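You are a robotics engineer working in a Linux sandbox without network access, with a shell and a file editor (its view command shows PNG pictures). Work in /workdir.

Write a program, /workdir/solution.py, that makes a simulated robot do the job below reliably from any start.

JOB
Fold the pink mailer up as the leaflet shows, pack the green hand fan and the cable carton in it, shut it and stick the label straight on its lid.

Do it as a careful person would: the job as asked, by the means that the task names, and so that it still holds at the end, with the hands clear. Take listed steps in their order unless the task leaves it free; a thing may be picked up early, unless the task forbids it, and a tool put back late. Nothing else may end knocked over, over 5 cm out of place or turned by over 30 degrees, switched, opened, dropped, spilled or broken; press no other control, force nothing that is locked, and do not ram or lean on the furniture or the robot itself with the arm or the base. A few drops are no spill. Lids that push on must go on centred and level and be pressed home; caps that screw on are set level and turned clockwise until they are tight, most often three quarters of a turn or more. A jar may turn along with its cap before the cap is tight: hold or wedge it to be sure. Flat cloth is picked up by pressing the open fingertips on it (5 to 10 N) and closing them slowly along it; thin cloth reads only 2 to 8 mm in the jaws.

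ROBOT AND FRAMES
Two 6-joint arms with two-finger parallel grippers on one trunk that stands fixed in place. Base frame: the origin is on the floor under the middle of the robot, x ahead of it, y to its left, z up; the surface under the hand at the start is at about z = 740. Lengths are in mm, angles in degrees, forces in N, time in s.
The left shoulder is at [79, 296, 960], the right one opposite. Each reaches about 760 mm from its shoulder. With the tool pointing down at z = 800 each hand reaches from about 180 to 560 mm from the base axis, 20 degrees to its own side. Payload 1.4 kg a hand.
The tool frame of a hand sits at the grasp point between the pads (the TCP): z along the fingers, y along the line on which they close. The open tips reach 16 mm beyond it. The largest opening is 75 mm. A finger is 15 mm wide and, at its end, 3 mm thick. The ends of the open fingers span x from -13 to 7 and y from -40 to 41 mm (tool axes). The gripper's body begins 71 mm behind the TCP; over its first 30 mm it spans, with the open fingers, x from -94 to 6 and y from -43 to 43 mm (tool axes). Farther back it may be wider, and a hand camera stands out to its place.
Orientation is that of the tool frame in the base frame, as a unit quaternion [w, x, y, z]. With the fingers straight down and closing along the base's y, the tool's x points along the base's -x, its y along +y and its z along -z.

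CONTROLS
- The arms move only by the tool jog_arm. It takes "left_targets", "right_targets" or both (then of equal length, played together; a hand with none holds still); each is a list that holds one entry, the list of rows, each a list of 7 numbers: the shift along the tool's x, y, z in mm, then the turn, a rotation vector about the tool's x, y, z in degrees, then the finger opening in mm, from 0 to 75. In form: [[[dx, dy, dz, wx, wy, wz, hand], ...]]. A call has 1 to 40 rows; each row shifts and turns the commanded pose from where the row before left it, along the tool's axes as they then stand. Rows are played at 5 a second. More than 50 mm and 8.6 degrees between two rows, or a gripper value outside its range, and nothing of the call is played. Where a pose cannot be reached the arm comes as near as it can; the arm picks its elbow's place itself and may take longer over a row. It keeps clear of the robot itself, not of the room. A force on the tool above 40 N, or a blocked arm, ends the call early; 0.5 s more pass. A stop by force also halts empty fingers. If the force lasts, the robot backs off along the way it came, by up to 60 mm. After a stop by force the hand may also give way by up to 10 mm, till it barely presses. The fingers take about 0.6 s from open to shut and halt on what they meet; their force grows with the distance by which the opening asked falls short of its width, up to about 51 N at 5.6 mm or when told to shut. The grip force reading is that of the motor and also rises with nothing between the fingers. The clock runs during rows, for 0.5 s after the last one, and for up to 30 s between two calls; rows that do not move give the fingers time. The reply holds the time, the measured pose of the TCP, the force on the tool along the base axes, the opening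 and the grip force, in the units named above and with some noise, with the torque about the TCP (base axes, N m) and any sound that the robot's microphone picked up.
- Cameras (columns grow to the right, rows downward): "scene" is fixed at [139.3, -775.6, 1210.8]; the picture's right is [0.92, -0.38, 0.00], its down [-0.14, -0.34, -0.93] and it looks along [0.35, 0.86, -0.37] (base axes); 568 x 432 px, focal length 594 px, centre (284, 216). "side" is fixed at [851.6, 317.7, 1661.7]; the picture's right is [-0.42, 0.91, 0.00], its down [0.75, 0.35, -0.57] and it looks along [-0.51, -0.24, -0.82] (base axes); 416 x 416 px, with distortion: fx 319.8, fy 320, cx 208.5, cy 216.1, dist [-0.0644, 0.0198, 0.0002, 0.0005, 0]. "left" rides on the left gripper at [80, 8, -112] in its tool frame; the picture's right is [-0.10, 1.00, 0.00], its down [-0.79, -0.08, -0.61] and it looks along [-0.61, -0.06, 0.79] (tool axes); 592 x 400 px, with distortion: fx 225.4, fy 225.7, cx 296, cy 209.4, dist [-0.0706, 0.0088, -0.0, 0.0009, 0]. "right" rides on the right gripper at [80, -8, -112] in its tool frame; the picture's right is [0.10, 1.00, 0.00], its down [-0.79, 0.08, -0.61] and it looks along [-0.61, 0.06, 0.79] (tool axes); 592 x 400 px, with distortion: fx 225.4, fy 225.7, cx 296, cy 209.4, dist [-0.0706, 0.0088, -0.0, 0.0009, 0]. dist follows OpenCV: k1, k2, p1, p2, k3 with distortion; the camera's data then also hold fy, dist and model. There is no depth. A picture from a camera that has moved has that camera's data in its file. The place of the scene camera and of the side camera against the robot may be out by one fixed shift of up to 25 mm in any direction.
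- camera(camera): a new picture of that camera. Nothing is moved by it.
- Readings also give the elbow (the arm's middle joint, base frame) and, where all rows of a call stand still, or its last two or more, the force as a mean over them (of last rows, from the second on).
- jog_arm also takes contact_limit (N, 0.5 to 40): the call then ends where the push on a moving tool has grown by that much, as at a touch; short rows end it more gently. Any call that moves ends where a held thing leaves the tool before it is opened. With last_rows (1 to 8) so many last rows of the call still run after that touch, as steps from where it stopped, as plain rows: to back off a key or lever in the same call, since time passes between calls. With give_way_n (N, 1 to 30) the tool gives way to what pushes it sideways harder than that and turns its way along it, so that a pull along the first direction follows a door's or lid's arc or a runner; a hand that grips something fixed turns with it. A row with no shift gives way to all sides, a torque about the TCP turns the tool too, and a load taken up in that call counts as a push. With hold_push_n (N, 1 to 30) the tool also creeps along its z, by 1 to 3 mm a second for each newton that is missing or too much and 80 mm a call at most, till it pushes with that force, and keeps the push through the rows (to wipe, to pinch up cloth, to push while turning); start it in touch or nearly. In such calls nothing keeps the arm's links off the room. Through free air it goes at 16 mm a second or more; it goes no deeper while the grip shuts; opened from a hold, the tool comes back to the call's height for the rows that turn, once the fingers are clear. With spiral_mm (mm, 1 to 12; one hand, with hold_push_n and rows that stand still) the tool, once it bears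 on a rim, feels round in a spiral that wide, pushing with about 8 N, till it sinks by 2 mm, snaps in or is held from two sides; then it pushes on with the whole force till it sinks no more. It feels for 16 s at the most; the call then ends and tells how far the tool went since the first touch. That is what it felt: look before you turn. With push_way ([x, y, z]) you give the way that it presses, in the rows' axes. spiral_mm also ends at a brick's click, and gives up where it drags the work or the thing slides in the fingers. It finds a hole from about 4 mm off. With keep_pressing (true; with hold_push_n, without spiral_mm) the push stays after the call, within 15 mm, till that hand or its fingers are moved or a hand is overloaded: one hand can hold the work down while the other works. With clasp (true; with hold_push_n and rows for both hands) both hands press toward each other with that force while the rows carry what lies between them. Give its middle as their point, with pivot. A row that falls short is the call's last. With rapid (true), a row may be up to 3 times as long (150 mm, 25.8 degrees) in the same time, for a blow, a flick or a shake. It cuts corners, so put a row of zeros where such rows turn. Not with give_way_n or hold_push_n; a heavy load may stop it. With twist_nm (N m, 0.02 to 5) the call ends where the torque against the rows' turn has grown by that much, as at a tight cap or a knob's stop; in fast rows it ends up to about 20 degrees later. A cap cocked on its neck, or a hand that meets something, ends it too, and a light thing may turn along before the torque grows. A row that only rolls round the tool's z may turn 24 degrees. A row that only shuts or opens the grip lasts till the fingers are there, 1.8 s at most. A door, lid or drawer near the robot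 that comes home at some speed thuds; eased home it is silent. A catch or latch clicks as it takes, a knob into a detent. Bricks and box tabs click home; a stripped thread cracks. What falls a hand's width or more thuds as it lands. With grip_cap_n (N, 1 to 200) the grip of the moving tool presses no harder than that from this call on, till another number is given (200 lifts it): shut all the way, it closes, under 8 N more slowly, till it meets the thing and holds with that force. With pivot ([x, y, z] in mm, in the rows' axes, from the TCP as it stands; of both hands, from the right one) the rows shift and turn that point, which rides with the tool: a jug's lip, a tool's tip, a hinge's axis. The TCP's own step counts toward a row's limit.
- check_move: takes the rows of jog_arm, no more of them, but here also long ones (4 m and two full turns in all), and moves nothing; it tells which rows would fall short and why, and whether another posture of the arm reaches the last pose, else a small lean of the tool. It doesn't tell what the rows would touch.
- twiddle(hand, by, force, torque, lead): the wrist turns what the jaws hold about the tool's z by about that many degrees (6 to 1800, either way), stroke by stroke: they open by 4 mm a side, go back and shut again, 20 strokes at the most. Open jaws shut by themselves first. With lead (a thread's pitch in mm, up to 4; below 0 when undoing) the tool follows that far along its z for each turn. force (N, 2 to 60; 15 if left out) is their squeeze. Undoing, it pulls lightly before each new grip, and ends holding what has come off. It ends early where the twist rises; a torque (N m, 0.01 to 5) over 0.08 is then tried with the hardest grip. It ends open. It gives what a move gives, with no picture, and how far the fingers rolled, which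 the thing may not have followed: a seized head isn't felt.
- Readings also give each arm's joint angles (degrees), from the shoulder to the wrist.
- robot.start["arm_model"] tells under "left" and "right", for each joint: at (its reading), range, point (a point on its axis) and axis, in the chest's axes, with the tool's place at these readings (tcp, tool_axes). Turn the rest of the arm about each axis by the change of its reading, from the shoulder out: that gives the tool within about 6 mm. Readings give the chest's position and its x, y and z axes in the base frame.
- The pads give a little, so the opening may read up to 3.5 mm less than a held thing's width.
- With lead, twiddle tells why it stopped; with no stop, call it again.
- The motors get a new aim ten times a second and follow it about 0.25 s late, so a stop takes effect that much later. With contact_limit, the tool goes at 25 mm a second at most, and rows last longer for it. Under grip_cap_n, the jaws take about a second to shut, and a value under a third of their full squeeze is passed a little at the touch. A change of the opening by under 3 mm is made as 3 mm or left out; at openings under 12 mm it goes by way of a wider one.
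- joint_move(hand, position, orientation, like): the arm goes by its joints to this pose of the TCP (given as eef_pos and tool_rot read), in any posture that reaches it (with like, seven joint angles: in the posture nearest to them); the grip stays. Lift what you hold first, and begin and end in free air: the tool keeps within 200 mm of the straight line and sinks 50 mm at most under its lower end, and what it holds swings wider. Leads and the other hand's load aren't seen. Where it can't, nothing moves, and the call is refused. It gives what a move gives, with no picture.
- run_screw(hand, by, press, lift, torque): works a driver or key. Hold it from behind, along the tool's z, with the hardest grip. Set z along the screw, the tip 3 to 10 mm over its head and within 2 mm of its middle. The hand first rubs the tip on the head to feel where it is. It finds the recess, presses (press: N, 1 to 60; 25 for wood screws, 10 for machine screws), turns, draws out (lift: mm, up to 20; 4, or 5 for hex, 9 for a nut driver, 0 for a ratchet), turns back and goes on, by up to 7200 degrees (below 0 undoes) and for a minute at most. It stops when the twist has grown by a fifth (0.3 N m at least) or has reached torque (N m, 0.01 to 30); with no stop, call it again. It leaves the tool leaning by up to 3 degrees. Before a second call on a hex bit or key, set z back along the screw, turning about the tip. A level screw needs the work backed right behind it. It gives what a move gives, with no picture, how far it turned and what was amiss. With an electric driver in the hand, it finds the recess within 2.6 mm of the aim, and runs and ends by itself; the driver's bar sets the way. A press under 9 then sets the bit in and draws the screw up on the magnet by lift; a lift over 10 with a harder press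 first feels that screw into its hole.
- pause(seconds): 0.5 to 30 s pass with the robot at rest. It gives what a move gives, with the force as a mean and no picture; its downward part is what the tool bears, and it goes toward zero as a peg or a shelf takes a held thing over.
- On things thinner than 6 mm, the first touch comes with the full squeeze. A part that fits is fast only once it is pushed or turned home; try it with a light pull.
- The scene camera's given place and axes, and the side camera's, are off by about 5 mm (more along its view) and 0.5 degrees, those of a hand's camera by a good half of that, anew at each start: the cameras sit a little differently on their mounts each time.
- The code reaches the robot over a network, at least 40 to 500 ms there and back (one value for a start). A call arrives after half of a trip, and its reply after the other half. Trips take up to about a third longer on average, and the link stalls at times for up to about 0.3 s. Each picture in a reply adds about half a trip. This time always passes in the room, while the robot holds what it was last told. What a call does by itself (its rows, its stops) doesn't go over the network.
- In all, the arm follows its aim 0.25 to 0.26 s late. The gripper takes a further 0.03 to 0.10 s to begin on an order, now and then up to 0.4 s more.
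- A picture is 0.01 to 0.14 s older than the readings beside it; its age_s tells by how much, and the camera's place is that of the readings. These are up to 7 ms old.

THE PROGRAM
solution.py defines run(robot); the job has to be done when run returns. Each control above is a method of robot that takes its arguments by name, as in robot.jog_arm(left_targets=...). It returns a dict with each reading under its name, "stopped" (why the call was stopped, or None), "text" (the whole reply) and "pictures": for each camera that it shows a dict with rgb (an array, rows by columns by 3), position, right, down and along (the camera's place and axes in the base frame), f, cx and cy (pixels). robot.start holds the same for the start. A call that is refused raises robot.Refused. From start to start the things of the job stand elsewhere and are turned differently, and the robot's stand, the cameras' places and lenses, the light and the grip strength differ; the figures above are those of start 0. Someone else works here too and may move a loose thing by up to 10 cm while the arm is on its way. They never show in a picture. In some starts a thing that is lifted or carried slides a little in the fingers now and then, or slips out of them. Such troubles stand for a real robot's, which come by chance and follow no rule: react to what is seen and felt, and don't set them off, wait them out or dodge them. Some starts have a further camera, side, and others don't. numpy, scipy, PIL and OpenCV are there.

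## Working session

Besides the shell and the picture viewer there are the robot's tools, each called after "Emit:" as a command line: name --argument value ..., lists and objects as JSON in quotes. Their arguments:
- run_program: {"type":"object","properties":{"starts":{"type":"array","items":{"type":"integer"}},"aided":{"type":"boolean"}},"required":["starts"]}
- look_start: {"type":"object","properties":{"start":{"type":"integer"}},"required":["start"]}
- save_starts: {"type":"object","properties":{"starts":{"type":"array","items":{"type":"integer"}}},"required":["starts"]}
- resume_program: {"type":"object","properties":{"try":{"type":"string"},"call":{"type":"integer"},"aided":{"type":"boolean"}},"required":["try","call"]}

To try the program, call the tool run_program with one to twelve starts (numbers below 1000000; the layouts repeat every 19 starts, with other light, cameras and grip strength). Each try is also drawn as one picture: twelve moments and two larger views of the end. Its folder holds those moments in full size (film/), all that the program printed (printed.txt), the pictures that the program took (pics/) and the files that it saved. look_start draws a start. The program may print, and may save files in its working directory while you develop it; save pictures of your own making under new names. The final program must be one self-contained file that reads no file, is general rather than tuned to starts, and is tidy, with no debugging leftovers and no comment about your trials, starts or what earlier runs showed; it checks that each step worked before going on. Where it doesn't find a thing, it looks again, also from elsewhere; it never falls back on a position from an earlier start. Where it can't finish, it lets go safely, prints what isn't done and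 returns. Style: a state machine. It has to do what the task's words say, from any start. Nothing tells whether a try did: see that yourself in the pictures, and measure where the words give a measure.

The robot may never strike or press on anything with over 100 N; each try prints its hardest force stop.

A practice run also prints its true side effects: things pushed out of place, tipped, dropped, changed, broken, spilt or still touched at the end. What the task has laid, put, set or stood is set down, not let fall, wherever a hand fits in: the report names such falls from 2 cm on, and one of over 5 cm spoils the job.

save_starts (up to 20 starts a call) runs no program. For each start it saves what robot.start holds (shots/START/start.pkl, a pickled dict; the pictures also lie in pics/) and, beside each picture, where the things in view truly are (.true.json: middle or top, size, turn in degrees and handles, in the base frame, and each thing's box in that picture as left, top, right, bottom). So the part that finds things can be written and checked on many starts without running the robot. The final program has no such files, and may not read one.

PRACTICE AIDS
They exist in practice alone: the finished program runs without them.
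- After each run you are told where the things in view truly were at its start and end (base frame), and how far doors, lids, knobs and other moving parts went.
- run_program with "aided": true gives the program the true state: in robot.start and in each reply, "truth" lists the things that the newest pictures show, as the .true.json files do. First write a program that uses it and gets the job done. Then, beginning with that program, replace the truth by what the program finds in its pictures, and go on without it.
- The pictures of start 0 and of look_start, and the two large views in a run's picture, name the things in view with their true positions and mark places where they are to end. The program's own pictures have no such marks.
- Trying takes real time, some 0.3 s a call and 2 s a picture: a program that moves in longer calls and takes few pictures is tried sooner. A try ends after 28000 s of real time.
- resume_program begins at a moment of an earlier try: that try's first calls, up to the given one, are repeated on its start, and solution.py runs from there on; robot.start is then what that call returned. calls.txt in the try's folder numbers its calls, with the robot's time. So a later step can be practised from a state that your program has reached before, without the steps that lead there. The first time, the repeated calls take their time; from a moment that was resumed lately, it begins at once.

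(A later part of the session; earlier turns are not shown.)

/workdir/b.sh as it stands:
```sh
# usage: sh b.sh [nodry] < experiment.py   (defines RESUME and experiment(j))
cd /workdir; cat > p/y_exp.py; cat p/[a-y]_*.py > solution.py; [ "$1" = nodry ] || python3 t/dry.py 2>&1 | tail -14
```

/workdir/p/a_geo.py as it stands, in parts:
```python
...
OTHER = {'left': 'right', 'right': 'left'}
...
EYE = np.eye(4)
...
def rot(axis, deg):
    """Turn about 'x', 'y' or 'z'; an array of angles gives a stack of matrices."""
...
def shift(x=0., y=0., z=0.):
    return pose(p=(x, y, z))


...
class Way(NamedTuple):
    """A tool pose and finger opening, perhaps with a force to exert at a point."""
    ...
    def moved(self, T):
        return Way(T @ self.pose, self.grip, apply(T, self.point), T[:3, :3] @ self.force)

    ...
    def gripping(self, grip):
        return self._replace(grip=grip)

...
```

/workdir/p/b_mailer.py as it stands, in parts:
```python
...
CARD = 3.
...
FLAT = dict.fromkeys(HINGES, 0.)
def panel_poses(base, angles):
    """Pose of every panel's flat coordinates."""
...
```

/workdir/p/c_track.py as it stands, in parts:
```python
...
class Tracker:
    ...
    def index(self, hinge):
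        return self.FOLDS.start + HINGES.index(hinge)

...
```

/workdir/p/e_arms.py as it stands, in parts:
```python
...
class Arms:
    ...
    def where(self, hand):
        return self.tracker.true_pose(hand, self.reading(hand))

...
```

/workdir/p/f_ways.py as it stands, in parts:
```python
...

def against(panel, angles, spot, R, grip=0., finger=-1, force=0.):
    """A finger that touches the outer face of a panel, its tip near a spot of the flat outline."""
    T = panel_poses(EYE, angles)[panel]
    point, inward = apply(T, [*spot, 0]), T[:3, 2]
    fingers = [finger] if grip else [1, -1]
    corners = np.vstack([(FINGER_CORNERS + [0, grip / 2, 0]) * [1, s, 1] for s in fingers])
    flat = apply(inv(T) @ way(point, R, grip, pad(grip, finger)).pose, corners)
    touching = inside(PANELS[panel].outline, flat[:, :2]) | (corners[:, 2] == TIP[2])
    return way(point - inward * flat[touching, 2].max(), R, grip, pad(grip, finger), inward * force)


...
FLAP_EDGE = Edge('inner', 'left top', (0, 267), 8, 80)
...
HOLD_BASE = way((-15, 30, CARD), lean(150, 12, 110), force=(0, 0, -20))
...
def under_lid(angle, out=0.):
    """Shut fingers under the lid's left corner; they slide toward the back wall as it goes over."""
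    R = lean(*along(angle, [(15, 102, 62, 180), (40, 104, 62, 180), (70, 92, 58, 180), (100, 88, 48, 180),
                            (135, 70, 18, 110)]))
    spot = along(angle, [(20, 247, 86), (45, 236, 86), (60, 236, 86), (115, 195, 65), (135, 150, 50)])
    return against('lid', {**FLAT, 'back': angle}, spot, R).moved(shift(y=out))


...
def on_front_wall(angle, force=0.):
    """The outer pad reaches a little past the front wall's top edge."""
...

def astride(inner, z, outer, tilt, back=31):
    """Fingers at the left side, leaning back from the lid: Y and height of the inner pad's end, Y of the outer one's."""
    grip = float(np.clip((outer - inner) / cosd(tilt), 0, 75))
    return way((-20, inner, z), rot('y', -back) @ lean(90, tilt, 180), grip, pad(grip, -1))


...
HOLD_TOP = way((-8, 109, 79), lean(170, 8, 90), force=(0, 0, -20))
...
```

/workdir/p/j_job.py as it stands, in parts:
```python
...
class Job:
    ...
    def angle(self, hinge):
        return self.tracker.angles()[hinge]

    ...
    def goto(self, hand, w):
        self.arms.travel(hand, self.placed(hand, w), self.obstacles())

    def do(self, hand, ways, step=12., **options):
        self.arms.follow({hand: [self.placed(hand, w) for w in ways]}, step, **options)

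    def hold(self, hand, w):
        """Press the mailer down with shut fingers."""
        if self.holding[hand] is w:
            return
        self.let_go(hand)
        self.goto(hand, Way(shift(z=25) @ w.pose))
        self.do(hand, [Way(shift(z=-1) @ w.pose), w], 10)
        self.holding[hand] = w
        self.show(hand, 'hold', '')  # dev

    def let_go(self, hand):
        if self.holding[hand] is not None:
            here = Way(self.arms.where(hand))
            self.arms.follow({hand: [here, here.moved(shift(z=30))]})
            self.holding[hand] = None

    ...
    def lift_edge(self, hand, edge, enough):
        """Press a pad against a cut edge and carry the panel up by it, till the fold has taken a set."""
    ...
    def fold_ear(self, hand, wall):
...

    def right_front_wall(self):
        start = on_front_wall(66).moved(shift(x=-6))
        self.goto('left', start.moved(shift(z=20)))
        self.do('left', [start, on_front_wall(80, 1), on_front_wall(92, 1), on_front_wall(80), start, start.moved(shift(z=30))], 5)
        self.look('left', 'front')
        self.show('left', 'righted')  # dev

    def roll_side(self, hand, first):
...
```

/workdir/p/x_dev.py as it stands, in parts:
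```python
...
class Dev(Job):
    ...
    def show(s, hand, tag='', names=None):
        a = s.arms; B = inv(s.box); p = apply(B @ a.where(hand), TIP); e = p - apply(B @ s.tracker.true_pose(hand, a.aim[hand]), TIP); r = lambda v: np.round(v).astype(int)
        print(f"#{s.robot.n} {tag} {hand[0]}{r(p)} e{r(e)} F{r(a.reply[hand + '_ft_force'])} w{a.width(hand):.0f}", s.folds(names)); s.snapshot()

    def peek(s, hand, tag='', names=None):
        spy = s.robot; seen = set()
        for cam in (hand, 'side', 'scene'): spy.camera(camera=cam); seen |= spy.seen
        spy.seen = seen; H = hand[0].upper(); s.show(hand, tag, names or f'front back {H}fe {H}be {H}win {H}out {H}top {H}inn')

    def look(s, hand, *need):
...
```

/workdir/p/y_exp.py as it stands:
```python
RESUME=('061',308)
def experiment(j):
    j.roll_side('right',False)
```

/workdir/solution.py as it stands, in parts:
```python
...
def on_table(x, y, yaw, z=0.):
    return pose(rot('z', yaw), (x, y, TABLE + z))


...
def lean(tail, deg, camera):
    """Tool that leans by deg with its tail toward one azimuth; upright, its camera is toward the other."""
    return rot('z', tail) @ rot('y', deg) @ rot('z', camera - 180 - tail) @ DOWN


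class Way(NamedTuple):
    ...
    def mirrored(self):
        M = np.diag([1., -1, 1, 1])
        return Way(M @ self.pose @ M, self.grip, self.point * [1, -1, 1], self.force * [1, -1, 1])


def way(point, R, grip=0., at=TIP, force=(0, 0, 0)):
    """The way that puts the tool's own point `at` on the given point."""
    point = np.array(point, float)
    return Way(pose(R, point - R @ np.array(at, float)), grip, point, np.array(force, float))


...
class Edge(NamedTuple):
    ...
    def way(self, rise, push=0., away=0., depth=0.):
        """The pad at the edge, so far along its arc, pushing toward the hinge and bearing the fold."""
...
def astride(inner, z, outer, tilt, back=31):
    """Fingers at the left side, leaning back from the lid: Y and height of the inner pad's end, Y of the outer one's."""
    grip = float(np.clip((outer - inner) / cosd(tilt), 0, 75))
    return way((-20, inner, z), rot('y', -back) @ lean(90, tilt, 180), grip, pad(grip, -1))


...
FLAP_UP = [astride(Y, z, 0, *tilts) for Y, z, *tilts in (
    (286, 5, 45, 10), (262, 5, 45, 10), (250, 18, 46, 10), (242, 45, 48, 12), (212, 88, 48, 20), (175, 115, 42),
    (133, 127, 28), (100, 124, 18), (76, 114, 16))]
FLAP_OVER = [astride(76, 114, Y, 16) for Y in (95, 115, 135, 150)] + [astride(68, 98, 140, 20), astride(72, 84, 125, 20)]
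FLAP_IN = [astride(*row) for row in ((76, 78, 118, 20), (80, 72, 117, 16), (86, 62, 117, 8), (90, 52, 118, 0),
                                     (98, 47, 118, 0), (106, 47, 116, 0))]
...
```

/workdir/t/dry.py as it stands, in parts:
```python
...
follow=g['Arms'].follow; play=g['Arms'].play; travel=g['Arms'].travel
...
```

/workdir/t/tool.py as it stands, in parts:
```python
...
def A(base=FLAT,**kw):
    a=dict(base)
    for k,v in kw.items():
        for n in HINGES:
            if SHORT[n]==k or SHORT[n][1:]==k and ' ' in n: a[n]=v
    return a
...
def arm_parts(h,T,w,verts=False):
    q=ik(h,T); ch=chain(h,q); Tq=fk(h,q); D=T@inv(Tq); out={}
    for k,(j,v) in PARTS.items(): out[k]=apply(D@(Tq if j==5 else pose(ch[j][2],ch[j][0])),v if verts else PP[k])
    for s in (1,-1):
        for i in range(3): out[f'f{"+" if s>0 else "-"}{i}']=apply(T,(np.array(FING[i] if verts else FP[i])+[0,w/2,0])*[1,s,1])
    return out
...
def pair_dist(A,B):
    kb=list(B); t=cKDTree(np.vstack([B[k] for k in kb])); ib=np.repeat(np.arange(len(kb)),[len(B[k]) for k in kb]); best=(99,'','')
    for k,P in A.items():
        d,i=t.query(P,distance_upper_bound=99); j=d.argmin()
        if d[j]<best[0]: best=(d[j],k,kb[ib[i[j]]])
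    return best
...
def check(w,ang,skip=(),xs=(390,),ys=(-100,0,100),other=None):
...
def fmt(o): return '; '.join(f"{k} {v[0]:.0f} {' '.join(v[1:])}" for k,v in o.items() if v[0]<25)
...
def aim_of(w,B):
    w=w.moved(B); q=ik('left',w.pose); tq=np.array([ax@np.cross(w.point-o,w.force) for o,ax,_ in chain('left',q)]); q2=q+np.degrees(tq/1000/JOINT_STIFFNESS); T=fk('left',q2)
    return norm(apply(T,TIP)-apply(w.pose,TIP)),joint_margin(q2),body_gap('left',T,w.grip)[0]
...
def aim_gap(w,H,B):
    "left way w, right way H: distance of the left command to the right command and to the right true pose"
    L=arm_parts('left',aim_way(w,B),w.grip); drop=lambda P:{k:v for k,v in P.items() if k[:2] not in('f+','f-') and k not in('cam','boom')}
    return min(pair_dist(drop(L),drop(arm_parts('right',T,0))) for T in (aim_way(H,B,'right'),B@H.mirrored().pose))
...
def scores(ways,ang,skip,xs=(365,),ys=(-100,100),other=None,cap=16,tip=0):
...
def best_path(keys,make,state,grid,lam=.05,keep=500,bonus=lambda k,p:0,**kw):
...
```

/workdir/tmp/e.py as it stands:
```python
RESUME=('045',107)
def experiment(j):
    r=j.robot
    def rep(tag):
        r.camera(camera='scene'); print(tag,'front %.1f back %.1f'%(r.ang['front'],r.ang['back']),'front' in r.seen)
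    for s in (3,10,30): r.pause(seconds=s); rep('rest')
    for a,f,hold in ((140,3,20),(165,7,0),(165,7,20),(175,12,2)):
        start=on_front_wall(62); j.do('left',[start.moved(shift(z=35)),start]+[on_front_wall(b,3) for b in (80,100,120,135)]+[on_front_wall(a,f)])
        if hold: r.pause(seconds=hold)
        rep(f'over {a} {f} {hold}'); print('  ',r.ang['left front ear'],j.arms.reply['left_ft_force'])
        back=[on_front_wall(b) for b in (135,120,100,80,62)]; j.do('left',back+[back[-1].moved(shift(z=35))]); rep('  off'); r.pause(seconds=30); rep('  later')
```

```bash
cd /workdir; ls runs/056_start2; for r in 055 056 059; do f=$(ls runs/${r}_*/*.py 2>/dev/null | head -1); [ -n "$f" ] && sed -n '/^RESUME/,$p' $f; done; cut -c1-200 runs/056_start2/printed.txt | tail -12
```

```text
calls.txt
film
film.png
log.pkl
pics
printed.txt
snaps.pkl
solution.py
RESUME=('052',150)
def experiment(j):
    j.raise_flap('left')
    j.roll_side('left')
RESUME=('052',137)
def experiment(j):
    j.raise_flap('left')
    j.roll_side('left')
RESUME=('058',252)
def experiment(j):
    h='left'
    j.do(h,[astride(90,95,130,0)]); j.do('right',[under_lid(80),under_lid(80,105)])
    j.goto(h,Way(shift(z=25)@HOLD_TOP.pose)); j.look(h); j.peek(h,'above')
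    for f in (3,7,12,20):
        j.do(h,[Way(HOLD_TOP.pose),HOLD_TOP._replace(force=np.array([0,0,-f]))][f>3:],8); j.peek(h,f'press {f}')
    j.do(h,[Way(HOLD_TOP.pose),Way(shift(z=25)@HOLD_TOP.pose)]); j.peek(h,'off')
#169 up l[-18  91 121] e[2 4 0] F[-2  2  0] w50 front=86? back=76? Lfe=84 Lbe=82 Lwin=22 Lout=60 Ltop=54 Linn=13 Rfe=-7 Rbe=-16 box[375, 15, 741, -1, 0]
#171 off l[-19 210 162] e[ 0 -1 -2] F[ 0  0 -2] w50 front=86? back=76? Lfe=82 Lbe=82? Lwin=22 Lout=26 Ltop=30 Linn=6 Rfe=-7 Rbe=-16 box[375, 15, 741, -1, 0]
#177 pushed l[-15  80 115] e[3 4 1] F[-2  2  0] w0 front=86? back=76? Lfe=88 Lbe=88 Lwin=22 Lout=83 Ltop=49 Linn=11 box[375, 15, 741, -1, 0]
#181 level l[-6 94 83] e[ 9 -5  7] F[0 1 3] w56 front=86? back=76? Lfe=89 Lbe=89 Lwin=22 Lout=87 Ltop=66 Linn=16 box[375, 15, 741, -1, 0]
#187 righted l[-7 94 83] e[ 8 -5  7] F[0 0 2] w56 front=82 back=77? Lfe=89 Lbe=89 Lwin=21 Lout=87 Ltop=67 Linn=16 box[375, 15, 741, -1, 0]
#191 (76, 78, 117, 20) l[-7 92 81] e[ 9 -4  9] F[-1  2  3] w44 front=82 back=77? Lfe=91 Lbe=90 Lwin=21 Lout=90 Ltop=69 Linn=14 box[375, 14, 741, -1, 0]
#195 (80, 72, 116, 16) l[-7 93 77] e[10 -5  9] F[-1  2  2] w37 front=82 back=77? Lfe=92 Lbe=90 Lwin=20 Lout=90 Ltop=75 Linn=15 box[374, 13, 741, -1, 0]
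#199 (86, 62, 115, 8) l[-7 94 73] e[12 -7 13] F[-2  2  6] w29 front=83 back=77? Lfe=93 Lbe=90 Lwin=20 Lout=90 Ltop=84 Linn=20 box[374, 10, 741, -1, 0]
#203 (90, 52, 115, 0) l[-5 95 68] e[15 -8 16] F[-2  2  5] w25 front=84 back=88 Lfe=93 Lbe=90 Lwin=20 Lout=90 Ltop=89 Linn=36 box[374, 10, 741, -1, 0]
#207 (98, 45, 115, 0) l[-3 97 64] e[17 -9 19] F[-2  1  8] w17 front=85 back=88 Lfe=92 Lbe=90 Lwin=20 Lout=90 Ltop=91 Linn=59 box[374, 7, 741, -1, 0]
#211 (105, 42, 112, 0) l[-2 98 62] e[ 18 -10  20] F[-4  2 12] w13 front=85 back=88? Lfe=90 Lbe=90 Lwin=20 Lout=90 Ltop=90 Linn=74 box[375, 6, 741, -1, 0]
== end @211 t=411 front=85 back=88? Lfe=90 Lbe=90 Lwin=20 Lout=90 Ltop=90 Linn=74 Rfe=-7? Rbe=-16 box[375, 6, 741, -1, 0]
```

```bash
cd /workdir; sh b.sh <<'E'
RESUME=('061',308)
def experiment(j):
    j.hold('left',HOLD_BASE)
    j.roll_side('right',False)
E
```

```text
dry done, t=49
'let_go' hand 2 yawm f+2
'roll_side' hand 1 rail f+2
```

Emit:
resume_program --try "runs/061_start2" --call 308 --aided true

```text
start 2: the program ran to its end; ended at 560 s after 17 calls; force stops 0; side effects: mb is still touched; mb right inner is still touched; picture: runs/063_start2/film.png
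truly, at the start (base frame, mm): pink mailer middle [318.0, -10.0, 741.0], turned -92.0 degrees; green hand fan middle [248.0, 391.0, 761.0], turned -166.0 degrees; pink mailer inside top [322.0, -10.0, 743.0], turned -92.0 degrees; cable carton middle [532.0, 304.0, 749.0], turned -173.0 degrees; label middle [503.0, -377.0, 815.0], turned -97.0 degrees; pink mailer left inner wall middle [325.0, 222.0, 741.0], turned to 0.0 degrees (shut 90.0, open 0.0); pink mailer left wall top middle [324.0, 182.0, 741.0], turned to 0.0 degrees (shut 90.0, open 0.0); pink mailer left outer wall middle [322.0, 141.0, 741.0], turned to 0.0 degrees (shut 90.0, open 0.0); pink mailer left back ear middle [420.0, 125.0, 741.0], turned to 0.0 degrees (shut 90.0, open 0.0); pink mailer right front ear middle [216.0, -144.0, 741.0], turned to -0.0 degrees (shut 90.0, open 0.0); pink mailer right outer wall middle [313.0, -160.0, 741.0], turned to -0.0 degrees (shut 90.0, open 0.0); pink mailer left front ear middle [224.0, 131.0, 741.0], turned to -0.0 degrees (shut 90.0, open 0.0); pink mailer front wall middle [219.0, -7.0, 741.0], turned to 0.0 degrees (shut 90.0, open 0.0); pink mailer right wall top middle [312.0, -201.0, 741.0], turned to 0.0 degrees (shut 90.0, open 0.0); pink mailer right back ear middle [412.0, -150.0, 741.0], turned to 0.0 degrees (shut 90.0, open 0.0); pink mailer right inner wall middle [311.0, -242.0, 741.0], turned to 0.0 degrees (shut 90.0, open 0.0)
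truly, at the end (base frame, mm): pink mailer middle [379.0, 9.0, 741.0], turned -92.0 degrees; green hand fan middle [248.0, 391.0, 761.0], turned -166.0 degrees; cable carton middle [532.0, 304.0, 749.0], turned -173.0 degrees; label middle [503.0, -377.0, 815.0], turned -97.0 degrees; pink mailer right inner wall middle [376.0, -71.0, 837.0], turned to 5.1 degrees (shut 90.0, open 0.0); pink mailer right wall top middle [375.0, -106.0, 818.0], turned to 60.8 degrees (shut 90.0, open 0.0); pink mailer front wall middle [316.0, 11.0, 779.0], turned to 88.2 degrees (shut 90.0, open 0.0); pink mailer left inner wall middle [383.0, 115.0, 780.0], turned to 89.5 degrees (shut 90.0, open 0.0); pink mailer right front ear middle [340.0, -100.0, 778.0], turned to 89.2 degrees (shut 90.0, open 0.0); pink mailer left outer wall middle [383.0, 122.0, 779.0], turned to 89.6 degrees (shut 90.0, open 0.0); pink mailer right outer wall middle [375.0, -107.0, 779.0], turned to 86.2 degrees (shut 90.0, open 0.0); pink mailer back wall middle [441.0, 7.0, 779.0], turned to 88.9 degrees (shut 90.0, open 0.0); pink mailer right lid wing middle [438.0, -124.0, 876.0], turned to 0.1 degrees (shut 90.0, open 0.0); pink mailer left wall top middle [383.0, 119.0, 817.0], turned to 90.0 degrees (shut 90.0, open 0.0); pink mailer lid middle [442.0, 7.0, 876.0], turned to 0.4 degrees (shut 90.0, open 0.0); pink mailer left lid wing middle [437.0, 135.0, 876.0], turned to 20.5 degrees (shut 90.0, open 0.0)
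truly, parts that move: pink mailer left inner wall turns from 90 (shut) to 0 (open) degrees: 0 at the start, 0 to 89.5 on the way, 89.5 at the end; pink mailer left wall top turns from 90 (shut) to 0 (open) degrees: 0 at the start, 0 to 90 on the way, 90 at the end; pink mailer left outer wall turns from 90 (shut) to 0 (open) degrees: 0 at the start, 0 to 89.6 on the way, 89.6 at the end; pink mailer left back ear turns from 90 (shut) to 0 (open) degrees: 0 at the start, 0 to 89.5 on the way, 89.5 at the end; pink mailer right front ear turns from 90 (shut) to 0 (open) degrees: -0 at the start, -0 to 90 on the way, 89.2 at the end; pink mailer right outer wall turns from 90 (shut) to 0 (open) degrees: -0 at the start, -0.4 to 90.3 on the way, 86.2 at the end; pink mailer left front ear turns from 90 (shut) to 0 (open) degrees: -0 at the start, -0 to 89.5 on the way, 89.5 at the end; pink mailer front wall turns from 90 (shut) to 0 (open) degrees: 0 at the start, 0 to 88.2 on the way, 88.2 at the end
#311 hold l[-16  32   0] e[ 46 -38  39] F[ 1 -2 19] w0  box[377, 6, 741, -3, 0]
#316 under r[ -19 -216   84] e[ 1 -4 -4] F[ 0 -1 -1] w0 front=88 back=89 Rfe=82 Rbe=83 Rwin=0 Rout=24 Rtop=25 Rinn=9 box[377, 7, 741, -3, 0]
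#320 pushed r[-21 -83 113] e[-1 -7 -1] F[-1 -3  1] w0 front=88 back=89 Rfe=90 Rbe=90 Rwin=0 Rout=90 Rtop=32 Rinn=12 box[377, 7, 741, -3, 0]
  NOTE 321 ['the left forearm leant on something, up to 8 N']
#324 level r[-12 -95  96] e[ 3  3 20] F[-10 -12  18] w56 front=88 back=89 Rfe=90 Rbe=90? Rwin=0 Rout=90 Rtop=49 Rinn=9 box[377, 7, 741, -3, 0]
  NOTE 325 ['right hand out of reach, approached as far as the arm can: row 6 (row 6: the arm would meet the other arm; short by 3.0 mm and 3.0 degrees)', 'the left forearm leant on something, up to 8 N']
TROUBLE 325 the move was stopped: out of reach ['experiment', 'roll_side', 'do', 'follow', 'play']
== end @325 t=560 front=88 back=89 Lfe=90? Lbe=90? Lwin=20 Lout=90 Ltop=90 Linn=90 Rfe=89 Rbe=90? Rout=86 Rtop=61 Rinn=5 box[379, 9, 741, -2, 0]
```

```bash
cd /workdir; grep -n "HOLD_" runs/056_start2/solution.py | head; cat > t/o9.py <<'E'
from tool import *
drivers=FLAP_UP+FLAP_OVER+FLAP_IN+[astride(88,30,132,0)]
ang=A(front=86,back=88,fe=88,be=88,Lout=90,Ltop=90,Linn=90,Lwin=20)
for X,Y,L in [(0,65,(90,10,90)),(0,70,(110,10,95)),(-5,70,(130,10,95)),(0,75,(100,8,90)),(0,70,(180,5,90)),(0,60,(90,18,90))]:
    H=way((X,Y,3),lean(*L),force=(0,0,-16))
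    g=min(pair_dist(arm_parts('left',B@d.pose,d.grip),arm_parts('right',B@H.mirrored().pose,0)) for d in drivers for B in [on_table(370,0,0)])
    g2=min(aim_gap(d,H,on_table(370,y,0)) for d in drivers[4:] for y in (-80,80))
    print(X,Y,L,fmt(check(H,ang,('base',),xs=(370,))),'|',g,g2,aim_of(H,on_table(370,0,0)))
E
cd t; python3 o9.py
```

```text
783:HOLD_LID = way((195, 85, CARD), lean(165, 15, 180), force=(0, -4, -20))
784:HOLD_FRONT = way((-85, 40, CARD), lean(180, 4, 90), force=(.5, 0, -14))
785:HOLD_BASE = way((-15, 30, CARD), lean(150, 12, 110), force=(0, 0, -20))
786:HOLD_FLAP = way((0, 177, CARD), lean(100, 28, 175), force=(0, 0, -20))
1184:    if RESUME: j.restore(*RESUME); j.holding = {h: w and next(v for k, v in globals().items() if k.startswith('HOLD_') and norm(v.point - w.point) < 25) for h, w in j.holding.items()}
0 65 (90, 10, 90) card 0 yawm lid | (np.float64(38.50172051573785), 'yawm', 'pitch') (np.float64(36.55480590032803), 'rail', 'yawm') (np.float64(47.74703957427069), np.float64(56.596961959887416), np.float64(152.63339562619083))
0 70 (110, 10, 95) card 0 yawm lid | (np.float64(39.577003019750926), 'yawm', 'pitch') (np.float64(32.593583728695435), 'rail', 'yawm') (np.float64(50.188697321060054), np.float64(59.87414274770988), np.float64(145.18281577724682))
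-5 70 (130, 10, 95) card 0 yawm lid | (np.float64(29.26592811944565), 'rail', 'yawm') (np.float64(20.000578190451886), 'rail', 'yawm') (np.float64(51.948422990855796), np.float64(62.289388303686835), np.float64(134.6194798677552))
0 75 (100, 8, 90) card 0 yawm lid | (np.float64(39.76682533136107), 'yawm', 'pitch') (np.float64(36.49430963111568), 'rail', 'yawm') (np.float64(46.71749829085414), np.float64(57.29711795726939), np.float64(150.4667110559495))
0 70 (180, 5, 90) card 0 yawm lid | (np.float64(7.256491805346627), 'yawm', 'pitch') (np.float64(2.8227990381585553), 'rail', 'yawm') (np.float64(45.77299074512611), np.float64(54.83666175898202), np.float64(147.42539602359838))
0 60 (90, 18, 90) card 0 yawm lid | (np.float64(53.04148368183805), 'rail', 'rail') (np.float64(51.87968019998163), 'rail', 'yawm') (np.float64(56.64110740870467), np.float64(62.02201959986877), np.float64(147.48054662983682))
```

```bash
cd /workdir; cat > t/o9.py <<'E'
from tool import *
drivers=FLAP_UP[5:]+FLAP_OVER[::2]+FLAP_IN[::2]+[astride(88,30,132,0)]
ang=A(front=86,back=89,fe=88,be=88,Lout=90,Ltop=90,Linn=90,Lwin=20)
cand=list(itertools.product((-30,-15,0,15,30),(55,70,85),(90,120,150,180),(10,18,26,34),(30,60,90,120,150)))
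W=[way((X,Y,3),lean(*L),force=(0,0,-16)) for X,Y,*L in cand]
s=scores(W,ang,('base',),xs=(370,),ys=(-80,80),cap=30)
ok=np.where(s>3)[0]; print(len(ok)); s=s[ok]; W=[W[i] for i in ok]; cand=[cand[i] for i in ok]; s0=s.copy()
for d in drivers: s=np.minimum(s,scores(W,ang,('base',),xs=(370,),ys=(-80,80),other=d,cap=30))
for i in np.argsort(-s)[:10]:
    H=W[i]; print(cand[i],'%.0f %.0f'%(s0[i],s[i]),fmt(check(H,ang,('base',),xs=(370,))),'| %.0f'%min(aim_gap(d,H,on_table(370,y,0)) for d in drivers for y in (-80,80))[0],np.round(aim_of(H,on_table(370,0,0))))
E
cd t; python3 o9.py
```

```text
18
(30, 70, 150, 26, 90) 7 7 card 8 rail Linn | 32 [ 89.  51. 125.]
(30, 55, 150, 26, 90) 10 4 card 10 yawm tuck | 17 [ 89.  54. 126.]
(30, 55, 150, 34, 90) 4 4 table 23 f-1; card 4 rail front | 24 [103.  45. 105.]
(15, 85, 180, 26, 120) 4 -1 card 0 rail front | 13 [68. 56. 83.]
(15, 85, 180, 18, 90) 6 -1 card 7 yawm lid | 10 [ 63.  61. 131.]
(30, 85, 180, 26, 90) 11 -5 card 11 rail front | 8 [ 75.  56. 126.]
(30, 85, 180, 34, 90) 3 -11 table 24 f-1; card 1 rail front | 5 [82. 50. 98.]
(15, 70, 180, 26, 120) 4 -14 card 0 rail front | 4 [68. 59. 84.]
(30, 70, 180, 34, 120) 7 -14 table 23 f-1; card 0 rail lid | 4 [79. 55. 81.]
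(30, 70, 180, 26, 90) 12 -16 card 11 rail front | 1 [ 75.  60. 127.]
```

```bash
cd /workdir; python3 - <<'E'
s=open('p/f_ways.py').read()
s=s.replace('''def against(panel, angles, spot, R, grip=0., finger=-1, force=0.):
    """A finger that touches the outer face of a panel, its tip near a spot of the flat outline."""
    T = panel_poses(EYE, angles)[panel]
''','''def against(panel, angles, spot, R, grip=0., finger=-1, force=0., within=False):
    """A finger that touches the outer face of a panel, or the inner, its tip near a spot of the flat outline."""
    T = panel_poses(EYE, angles)[panel]
    if within:
        T = T @ shift(z=CARD) @ np.diag([1., 1, -1, 1])
''')
open('p/f_ways.py','w').write(s)
E
sed -i 's/inv(T) @ way(point, R, grip, pad(grip, finger)).pose, corners/np.linalg.inv(T) @ way(point, R, grip, pad(grip, finger)).pose, corners/' p/f_ways.py; sed -i 's/np.linalg.inv(T) @ way(point/inv(T) @ way(point/' p/f_ways.py
cat > t/o9.py <<'E'
from tool import *
drivers=FLAP_UP[5:]+FLAP_OVER[::2]+FLAP_IN[::2]+[astride(88,30,132,0)]
ang=A(front=86,back=89,Rfe=88,Rbe=88,Lfe=-7,Lbe=-10,Lwin=20)
cand=list(itertools.product((-30,-15,0,15,30),(70,85),(90,110,130,150),(18,26,34,42),(60,90,120,150,180)))
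W=[way((X,Y,3),lean(*L),force=(0,0,-16)) for X,Y,*L in cand]
s=scores(W,ang,('base',),xs=(370,),ys=(-80,80),cap=30)
ok=np.where(s>3)[0]; print(len(ok)); s=s[ok]; W=[W[i] for i in ok]; cand=[cand[i] for i in ok]; s0=s.copy()
for d in drivers: s=np.minimum(s,scores(W,ang,('base',),xs=(370,),ys=(-80,80),other=d,cap=30))
for i in np.argsort(-s)[:6]:
    H=W[i]; print(cand[i],'%.0f %.0f'%(s0[i],s[i]),fmt(check(H,ang,('base',),xs=(370,))),'| %.0f'%min(aim_gap(d,H,on_table(370,y,0)) for d in drivers for y in (-80,80))[0],np.round(aim_of(H,on_table(370,0,0))))
st=lambda a:(A(front=88,back=89,fe=-7,be=-10,Lwin=a,Rout=90,Rtop=90,Rinn=90),('Lwin',))
print(best_path([35,10,-15,-30],lambda a,p:against('left wing',st(a)[0],(205,156),lean(*p),within=True),st,[(120,150,180,210),(20,30,40,50),(90,120,150,180,210)],xs=(370,),cap=25))
H=astride(110,32,0,0)._replace(point=np.array([-20,110,40.]),force=np.array([0,0,-10.]))
print(min(aim_gap(d,H,on_table(370,y,0)) for d in drivers for y in (-80,80)))
E
cd t; python3 o9.py
```

```text
9
(30, 70, 150, 26, 90) 8 8 card 9 yawm tuck | 32 [ 89.  51. 125.]
(30, 85, 130, 42, 90) 7 7 table 19 f-1; card 7 rail front | 99 [117.  32. 100.]
(30, 70, 130, 42, 90) 7 7 table 19 f-1; card 7 rail front | 85 [119.  34.  99.]
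(30, 85, 150, 26, 90) 7 7 card 8 yawm lid | 48 [ 88.  48. 124.]
(-15, 70, 150, 26, 180) 6 6 card 2 rail Lwin | 78 [80. 43. 19.]
(30, 70, 130, 34, 90) 5 5 table 23 f-1; card 6 yawm tuck | 77 [105.  42. 117.]
[(35, 150, 40, 210, 'm25'), (10, 150, 40, 210, 'm25'), (-15, 150, 40, 210, 'm25'), (-30, 150, 40, 210, 'm25')]
(np.float64(69.48327035310244), 'yawm', 'yawm')
```

```bash
cd /workdir; cat > t/o9.py <<'E'
from tool import *
for ang in (A(front=86,back=89,Rfe=88,Rbe=88,Lfe=-7,Lbe=-16,Lwin=22),A(front=70,back=76,Lfe=0,Lbe=0,Lwin=22)):
  for p,L in [((0,177),(100,28,175)),((-25,150),(100,28,175)),((-20,140),(100,30,180)),((-25,155),(105,30,185)),((-20,150),(95,32,180))]:
    H=way((*p,3),lean(*L),force=(0,0,-18)); print(p,L,fmt(check(H,ang,('Lout',),xs=(365,))),np.round(aim_of(H,on_table(365,0,0))),np.round(aim_of(H,on_table(365,100,0))))
E
cd t; python3 o9.py
```

```text
(0, 177) (100, 28, 175) card 6 f+0 Ltop [51. 52. 83.] [41. 56. 91.]
(-25, 150) (100, 28, 175) card 0 rail Lwin [53. 46. 57.] [40. 48. 66.]
(-20, 140) (100, 30, 180) card 1 rail Lwin [57. 46. 61.] [43. 49. 70.]
(-25, 155) (105, 30, 185) card 14 rail Lwin [57. 42. 48.] [43. 45. 59.]
(-20, 150) (95, 32, 180) table 25 f+1; card 9 rail Lwin [54. 49. 71.] [45. 53. 80.]
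(0, 177) (100, 28, 175) card 6 f+0 Ltop [51. 52. 83.] [41. 56. 91.]
(-25, 150) (100, 28, 175) card 10 yawm Lwin [53. 46. 57.] [40. 48. 66.]
(-20, 140) (100, 30, 180) card 2 rail Lwin [57. 46. 61.] [43. 49. 70.]
(-25, 155) (105, 30, 185) card 18 rail Lwin [57. 42. 48.] [43. 45. 59.]
(-20, 150) (95, 32, 180) table 25 f+1; card 9 rail Lwin [54. 49. 71.] [45. 53. 80.]
```

```bash
cd /workdir; python3 - <<'E'
s=open('p/f_ways.py').read()
s=s.replace("ASIDE = ","""HOLD_SIDE = way((-25, 158, CARD), lean(105, 30, 185), force=(0, 0, -18))
HOLD_WALL = astride(110, 32, 0, 0)._replace(force=np.array([0, 0, -12.]))
ASIDE = """)
s=s.replace("def astride(",'''def on_wing(angle):
    return against('left wing', {**FLAT, 'back': 89, 'left wing': angle}, (205, 156), lean(150, 40, 210), within=True)


def astride(''')
open('p/f_ways.py','w').write(s)
s=open('p/j_job.py').read()
s=s.replace('''        self.let_go(hand)
        self.goto(hand, Way(shift(z=25) @ w.pose))
        self.do(hand, [Way(shift(z=-1) @ w.pose), w], 10)
''','''        self.let_go(hand)
        if w is HOLD_WALL:
            self.goto(hand, Way(shift(z=62) @ w.pose, 40))
            self.do(hand, [Way(w.pose, 40)] + [Way(w.pose)] * 7 + [w], 10, grip_cap_n=20)
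        else:
            self.goto(hand, Way(shift(z=25) @ w.pose))
            self.do(hand, [Way(shift(z=-1) @ w.pose), w], 10)
''').replace('''            self.arms.follow({hand: [here, here.moved(shift(z=30))]})
''','''            if self.holding[hand] is HOLD_WALL:
                wide = here.gripping(36)
                self.arms.follow({hand: [here, wide, wide, wide, wide.moved(shift(z=65))]}, grip_cap_n=200)
            else:
                self.arms.follow({hand: [here, here.moved(shift(z=30))]})
''')
a=s.index('    def right_front_wall(')
s=s[:a]+'''    def right_walls(self, hand):
        start = on_front_wall(62).moved(shift(x=-6))
        self.goto(hand, start.moved(shift(z=20)))
        self.do(hand, [start, on_front_wall(80, 1), on_front_wall(92, 1), on_front_wall(80), start, start.moved(shift(z=30))], 5)
        self.look(hand, 'front')
        self.show(hand, 'righted')  # dev
        self.goto(hand, under_lid(66, 105))
        self.look(hand)
        self.do(hand, [under_lid(a) for a in (66, 80, 88, 88, 80)] + [under_lid(76, 105)], 8)
        self.look(hand, 'back')
        self.show(hand, 'righted')  # dev

    def flatten_wing(self):
        start = on_wing(self.angle('left wing') + 14)
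        self.goto('left', start)
        self.look('left')
        self.do('left', [start] + [on_wing(a) for a in (10, -10, -35)], 8)
        self.peek('left', 'flat', 'back lid Lwin')  # dev
        self.do('left', [on_wing(a) for a in (-10, 10, 25)])
        self.look('left', 'left wing')
        self.show('left', 'off')  # dev

    def roll_side(self, hand):
        other = OTHER[hand]
        self.goto(hand, FLAP_UP[0].moved(shift(z=25)))
        self.do(hand, FLAP_UP, 10)
        self.peek(hand, 'pushed')  # dev
        self.do(hand, FLAP_OVER, 8)
        self.peek(hand, 'level')  # dev
        self.do(hand, FLAP_IN, 5, grip_cap_n=20)
        self.peek(hand, 'in')  # dev
        wide = [astride(88, z, 132, 0) for z in (58, 58, 30)]
        self.do(hand, wide + [astride(110, 30, 0, 0)] * 8, 8)
        self.peek(hand, 'deep')  # dev
        self.do(hand, [astride(95, 30, 125, 0)] * 3 + [astride(95, 98, 125, 0)], grip_cap_n=200)
        self.let_go(other)
        self.goto(other, ASIDE)
        self.goto(hand, Way(shift(z=25) @ HOLD_TOP.pose))
        self.look(hand)
        self.hold(hand, HOLD_TOP)
        self.peek(hand, 'top')  # dev
'''
open('p/j_job.py','w').write(s)
E
sed -i 's/if norm(v.point - w.point) < 25/XX/; s/and norm(v.point - w.point) < 25)/and norm(v.point - w.point) < 15)/' p/x_dev.py
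sh b.sh <<'E'
RESUME=('048',106)
def experiment(j):
    j.let_go('right'); j.goto('right',ASIDE)
    j.hold('left',HOLD_SIDE)
    j.fold_ear('right','front'); j.fold_ear('right','back'); j.right_walls('right')
    j.lift_edge('right',FLAP_EDGE,12); j.roll_side('right')
    j.hold('right',HOLD_WALL)
    j.flatten_wing()
    j.fold_ear('left','front'); j.fold_ear('left','back')
    j.lift_edge('left',FLAP_EDGE,12); j.roll_side('left')
E
```

```text
slow plan 3 s hold
slow plan 6 s right_walls
dry done, t=218
'hold' plate 4 cam r
'fold_ear' plate 19 cam r
```

```bash
cd /workdir; cat > t/o9.py <<'E'
from tool import *
ang=A(front=88,back=89,fe=90,be=90,out=90,top=90,inn=90)
for X,z,tilt,back,F in [(-20,32,0,31,12),(0,32,0,31,12),(10,35,0,31,10),(0,35,0,26,10),(-10,35,0,22,10),(10,35,0,36,10)]:
    H=way((X,110,z),rot('y',-back)@lean(90,tilt,180),force=(0,0,-F)); print(X,z,back,F,fmt(check(H,ang,('Lout','Ltop','Linn','Lfe','Lbe'),xs=(365,))),[np.round(aim_of(H,on_table(365,y,0))) for y in (-80,0,80)])
E
cd t; python3 o9.py
```

```text
-20 32 31 12 body 20 cam; card 7 f-2 front [array([57., 54.,  9.]), array([56., 38.,  5.]), array([57., 26.,  0.])]
0 32 31 12 card 13 rail Ltop [array([59., 57., 27.]), array([58., 42., 23.]), array([59., 30., 19.])]
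10 35 31 10 card 6 f-2 lid [array([51., 59., 41.]), array([49., 44., 38.]), array([50., 33., 35.])]
0 35 26 10 card 6 yawm tuck [array([45., 62., 42.]), array([43., 47., 39.]), array([43., 36., 36.])]
-10 35 22 10 card 2 yawm tuck [array([41., 63., 41.]), array([38., 49., 39.]), array([37., 38., 38.])]
10 35 36 10 card 12 rail Ltop [array([55., 55., 33.]), array([54., 39., 29.]), array([55., 28., 25.])]
```

```bash
cd /workdir; sed -i 's/^HOLD_WALL = .*/HOLD_WALL = way((-2, 110, 34), rot(\x27y\x27, -32) @ lean(90, 0, 180), force=(0, 0, -11))/' p/f_ways.py; cp p/y_exp.py tmp/e.py; sh b.sh < tmp/e.py
```

```text
slow plan 3 s hold
slow plan 6 s right_walls
dry done, t=218
'fold_ear' plate 19 cam r
```

Emit:
resume_program --try "runs/048_start2" --call 106 --aided true

```text
start 2: the program ran to its end; ended at 369 s after 58 calls; force stops 0; side effects: mb right inner is still touched; mb left side is still touched; picture: runs/064_start2/film.png
truly, at the start (base frame, mm): pink mailer middle [318.0, -10.0, 741.0], turned -92.0 degrees; green hand fan middle [248.0, 391.0, 761.0], turned -166.0 degrees; pink mailer inside top [322.0, -10.0, 743.0], turned -92.0 degrees; cable carton middle [532.0, 304.0, 749.0], turned -173.0 degrees; label middle [503.0, -377.0, 815.0], turned -97.0 degrees; pink mailer left inner wall middle [325.0, 222.0, 741.0], turned to 0.0 degrees (shut 90.0, open 0.0); pink mailer left wall top middle [324.0, 182.0, 741.0], turned to 0.0 degrees (shut 90.0, open 0.0); pink mailer left outer wall middle [322.0, 141.0, 741.0], turned to 0.0 degrees (shut 90.0, open 0.0); pink mailer left back ear middle [420.0, 125.0, 741.0], turned to 0.0 degrees (shut 90.0, open 0.0); pink mailer right front ear middle [216.0, -144.0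, 741.0], turned to -0.0 degrees (shut 90.0, open 0.0); pink mailer right outer wall middle [313.0, -160.0, 741.0], turned to -0.0 degrees (shut 90.0, open 0.0); pink mailer left front ear middle [224.0, 131.0, 741.0], turned to -0.0 degrees (shut 90.0, open 0.0); pink mailer front wall middle [219.0, -7.0, 741.0], turned to 0.0 degrees (shut 90.0, open 0.0); pink mailer right wall top middle [312.0, -201.0, 741.0], turned to 0.0 degrees (shut 90.0, open 0.0); pink mailer right back ear middle [412.0, -150.0, 741.0], turned to 0.0 degrees (shut 90.0, open 0.0); pink mailer right inner wall middle [311.0, -242.0, 741.0], turned to 0.0 degrees (shut 90.0, open 0.0)
truly, at the end (base frame, mm): pink mailer middle [369.0, 15.0, 741.0], turned -92.0 degrees; green hand fan middle [248.0, 391.0, 761.0], turned -166.0 degrees; pink mailer inside top [373.0, 15.0, 743.0], turned -92.0 degrees; cable carton middle [532.0, 304.0, 749.0], turned -173.0 degrees; label middle [503.0, -377.0, 815.0], turned -97.0 degrees; pink mailer left outer wall middle [376.0, 166.0, 741.0], turned to -0.0 degrees (shut 90.0, open 0.0); pink mailer right inner wall middle [365.0, -92.0, 826.0], turned to 69.0 degrees (shut 90.0, open 0.0); pink mailer left wall top middle [377.0, 207.0, 742.0], turned to 1.2 degrees (shut 90.0, open 0.0); pink mailer right wall top middle [363.0, -128.0, 814.0], turned to 30.8 degrees (shut 90.0, open 0.0); pink mailer left front ear middle [302.0, 155.0, 776.0], turned to -5.6 degrees (shut 90.0, open 0.0); pink mailer right front ear middle [321.0, -97.0, 783.0], turned to 81.7 degrees (shut 90.0, open 0.0); pink mailer left inner wall middle [379.0, 247.0, 742.0], turned to 0.0 degrees (shut 90.0, open 0.0); pink mailer right outer wall middle [364.0, -114.0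, 776.0], turned to 66.0 degrees (shut 90.0, open 0.0); pink mailer right back ear middle [403.0, -99.0, 780.0], turned to 85.3 degrees (shut 90.0, open 0.0); pink mailer left back ear middle [448.0, 148.0, 777.0], turned to -16.5 degrees (shut 90.0, open 0.0); pink mailer right lid wing middle [439.0, -118.0, 876.0], turned to 0.1 degrees (shut 90.0, open 0.0)
truly, parts that move: pink mailer left inner wall turns from 90 (shut) to 0 (open) degrees: 0 at the start, 0 to 0.1 on the way, 0 at the end; pink mailer left wall top turns from 90 (shut) to 0 (open) degrees: 0 at the start, -0.1 to 1.2 on the way, 1.2 at the end; pink mailer left outer wall turns from 90 (shut) to 0 (open) degrees: 0 at the start, 0 to 0.8 on the way, -0 at the end; pink mailer left back ear turns from 90 (shut) to 0 (open) degrees: 0 at the start, -35.8 to 0 on the way, -16.5 at the end; pink mailer right front ear turns from 90 (shut) to 0 (open) degrees: -0 at the start, -20.1 to 152.6 on the way, 81.7 at the end; pink mailer right outer wall turns from 90 (shut) to 0 (open) degrees: -0 at the start, -0.1 to 91.2 on the way, 66 at the end; pink mailer left front ear turns from 90 (shut) to 0 (open) degrees: -0 at the start, -20.1 to -0 on the way, -5.6 at the end; pink mailer front wall turns from 90 (shut) to 0 (open) degrees: 0 at the start, 0 to 145.3 on the way, 75.3 at the end
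#110 hold l[-23 162   1] e[ 32 -30  33] F[ 2 -1 19] w0  box[375, 16, 742, -1, 0]
#114 ear r[ -46 -151   17] e[-10  -2  -4] F[-1 -2  1] w0 front=86? back=84? Lfe=-7 Lbe=-17 Lwin=22 Rfe=27 Rbe=-17 box[375, 16, 742, -1, 0]
#116 ear r[-37 -67  22] e[5 0 1] F[ 1 -1  2] w0 front=78 back=84 Lfe=-7 Lbe=-17 Lwin=22? Rfe=153 Rbe=-17 box[375, 16, 742, -1, 0]
#120 off r[ -48 -176   74] e[-2  1  0] F[ 2  1 -3] w0 front=78 back=84? Lfe=-7 Lbe=-17 Lwin=22 Rfe=80 Rbe=-17 box[375, 16, 742, -1, 0]
#124 ear r[  46 -153   19] e[ 6 -1 -2] F[ 3  0 -1] w0 front=78? back=84? Lfe=-7? Lbe=-17 Lwin=22 Rfe=80 Rbe=31 box[375, 16, 742, -1, 0]
#126 ear r[ 41 -71  20] e[-4 -4 -1] F[-1 -2  1] w0 front=79 back=75 Lfe=-7? Lbe=-16 Lwin=22? Rfe=81 Rbe=155 box[375, 16, 742, -1, 0]
#130 off r[   3 -184   67] e[ 0  1 -3] F[ 2  0 -1] w0 front=79? back=75? Lfe=-7 Lbe=-16 Lwin=22 Rfe=52 Rbe=82 box[375, 16, 742, -1, 0]
#133 righted r[-82  49  88] e[-1  0 -4] F[-1 -1  0] w41 front=86 back=75 Lfe=-7 Lbe=-16 Lwin=22 Rfe=52 Rbe=81 box[375, 16, 742, -1, 0]
#138 righted r[ 112 -182  156] e[-3  3  0] F[-2  0  1] w0 front=86 back=88 Lfe=-7 Lbe=-16 Lwin=22 Rfe=52? Rbe=81 box[375, 16, 742, -1, 0]
#144 lifted r[   0 -208   66] e[  0 -14  -5] F[ 0 -4  0] w50 front=86? back=88? Lfe=-7 Lbe=-16 Lwin=22? Rfe=52 Rbe=81 Rtop=36 Rinn=19 box[375, 16, 741, -1, 0]
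#146 off 29 r[  -4 -250   59] e[-3  2 -3] F[-2  1 -1] w50 front=86? back=88? Lfe=-7 Lbe=-16 Lwin=22 Rfe=52 Rbe=81 Rtop=15 Rinn=6 box[375, 16, 742, -1, 0]
#151 pushed r[-21 -79 113] e[-1 -3 -1] F[ 0 -3  1] w0 front=86? back=88? Rfe=93 Rbe=90 Rwin=0 Rout=90 Rtop=32 Rinn=15 box[375, 16, 742, -1, 0]
#155 level r[-10 -91  85] e[ 5  7 10] F[-2  0  3] w56 front=86? back=88? Rfe=96 Rbe=90 Rwin=0 Rout=90 Rtop=55 Rinn=20 box[375, 16, 741, -1, 0]
#159 in r[  -8 -102   68] e[12  9 21] F[-4  0 13] w22 front=74 back=88? Rfe=94 Rbe=99 Rwin=0 Rout=91 Rtop=30 Rinn=103 box[375, 16, 741, -1, 0]
#163 deep r[-10 -96  47] e[10 14 17] F[-2 -2  9] w38 front=74 back=88? Rfe=89 Rbe=90 Rwin=0 Rout=89 Rtop=30 Rinn=109 box[375, 16, 741, -1, 0]
  NOTE 164 ['stopped in row 9 (right hand): the held thing left the tool; the commanded pose is now the measured one']
TROUBLE 164 the move was stopped: stopped in row 9 (right hand): the held thing left the tool; the commanded pose is now the measured one ['experiment', 'roll_side', 'do', 'follow', 'play']
== end @164 t=369 front=75 back=88? Lfe=-7? Lbe=-16 Lwin=22? Rfe=82 Rbe=85 Rout=66 Rtop=31 Rinn=69 box[369, 15, 741, -2, 0]
```

```bash
cd /workdir; cat t/lg.py | head -30; python3 t/lg.py 064 "149,150,153,154,157,158" pic 3 0.85
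```

```text
from tool import *
def states(run):
    L=load(run); t=Tracker(pickle.load(open('/workdir/shots/2/start.pkl','rb'))); r=None
    for l in L:
        t.x=l['x']; r=l['arms'] or l['r']; l['T']={h:t.true_pose(h,read_pose(r,h)) for h in HANDS}; l['w']={h:r[h+'_width'] for h in HANDS}; l['B']=t.box(); l['rd']=r
    return {l['n']:l for l in L}
if __name__=='__main__':
    S=states(sys.argv[1]); ns=eval('[%s]'%sys.argv[2])
    if sys.argv[3]=='pic':
        ims=[]
        for n in ns:
            if S[n]['call']=='camera':
                im=list(S[n]['r']['pictures'].values())[0]['rgb'][...,::-1].copy(); cv2.putText(im,str(n),(4,16),0,.6,(0,255,255),2); ims.append(cv2.resize(im,None,fx=float(sys.argv[5]),fy=float(sys.argv[5]),interpolation=cv2.INTER_AREA))
        sheet(ims,int(sys.argv[4]))
    elif sys.argv[3]=='txt':
        for n in ns:
            l=S[n]; print(n,l['call'],'%.1f'%l['rd']['time_s'],*[f"{h[0]}{apply(inv(l['B'])@l['T'][h],TIP).round()}" for h in HANDS],*[f"{SHORT[k]}={v:.0f}" for k,v in l['ang'].items() if abs(v)>2 and k in l['seen']],l['tbox'],l['x'][42:45])
    else:
        kw=eval('dict(%s)'%sys.argv[4]) if len(sys.argv)>4 else {}; ims=[]
        for v in eval(sys.argv[3]):
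            for n in ns:
                l=S[n]; im=render(scene(l['B'],l['ang'],{h:(l['T'][h],l['w'][h]) for h in HANDS},[boxv((50,150),(-450,450),(790,850))]),l['B'],*v,**kw); cv2.putText(im,str(n),(4,14),0,.5,(0,0,0),1); ims.append(im)
        sheet(ims,len(ns))
```

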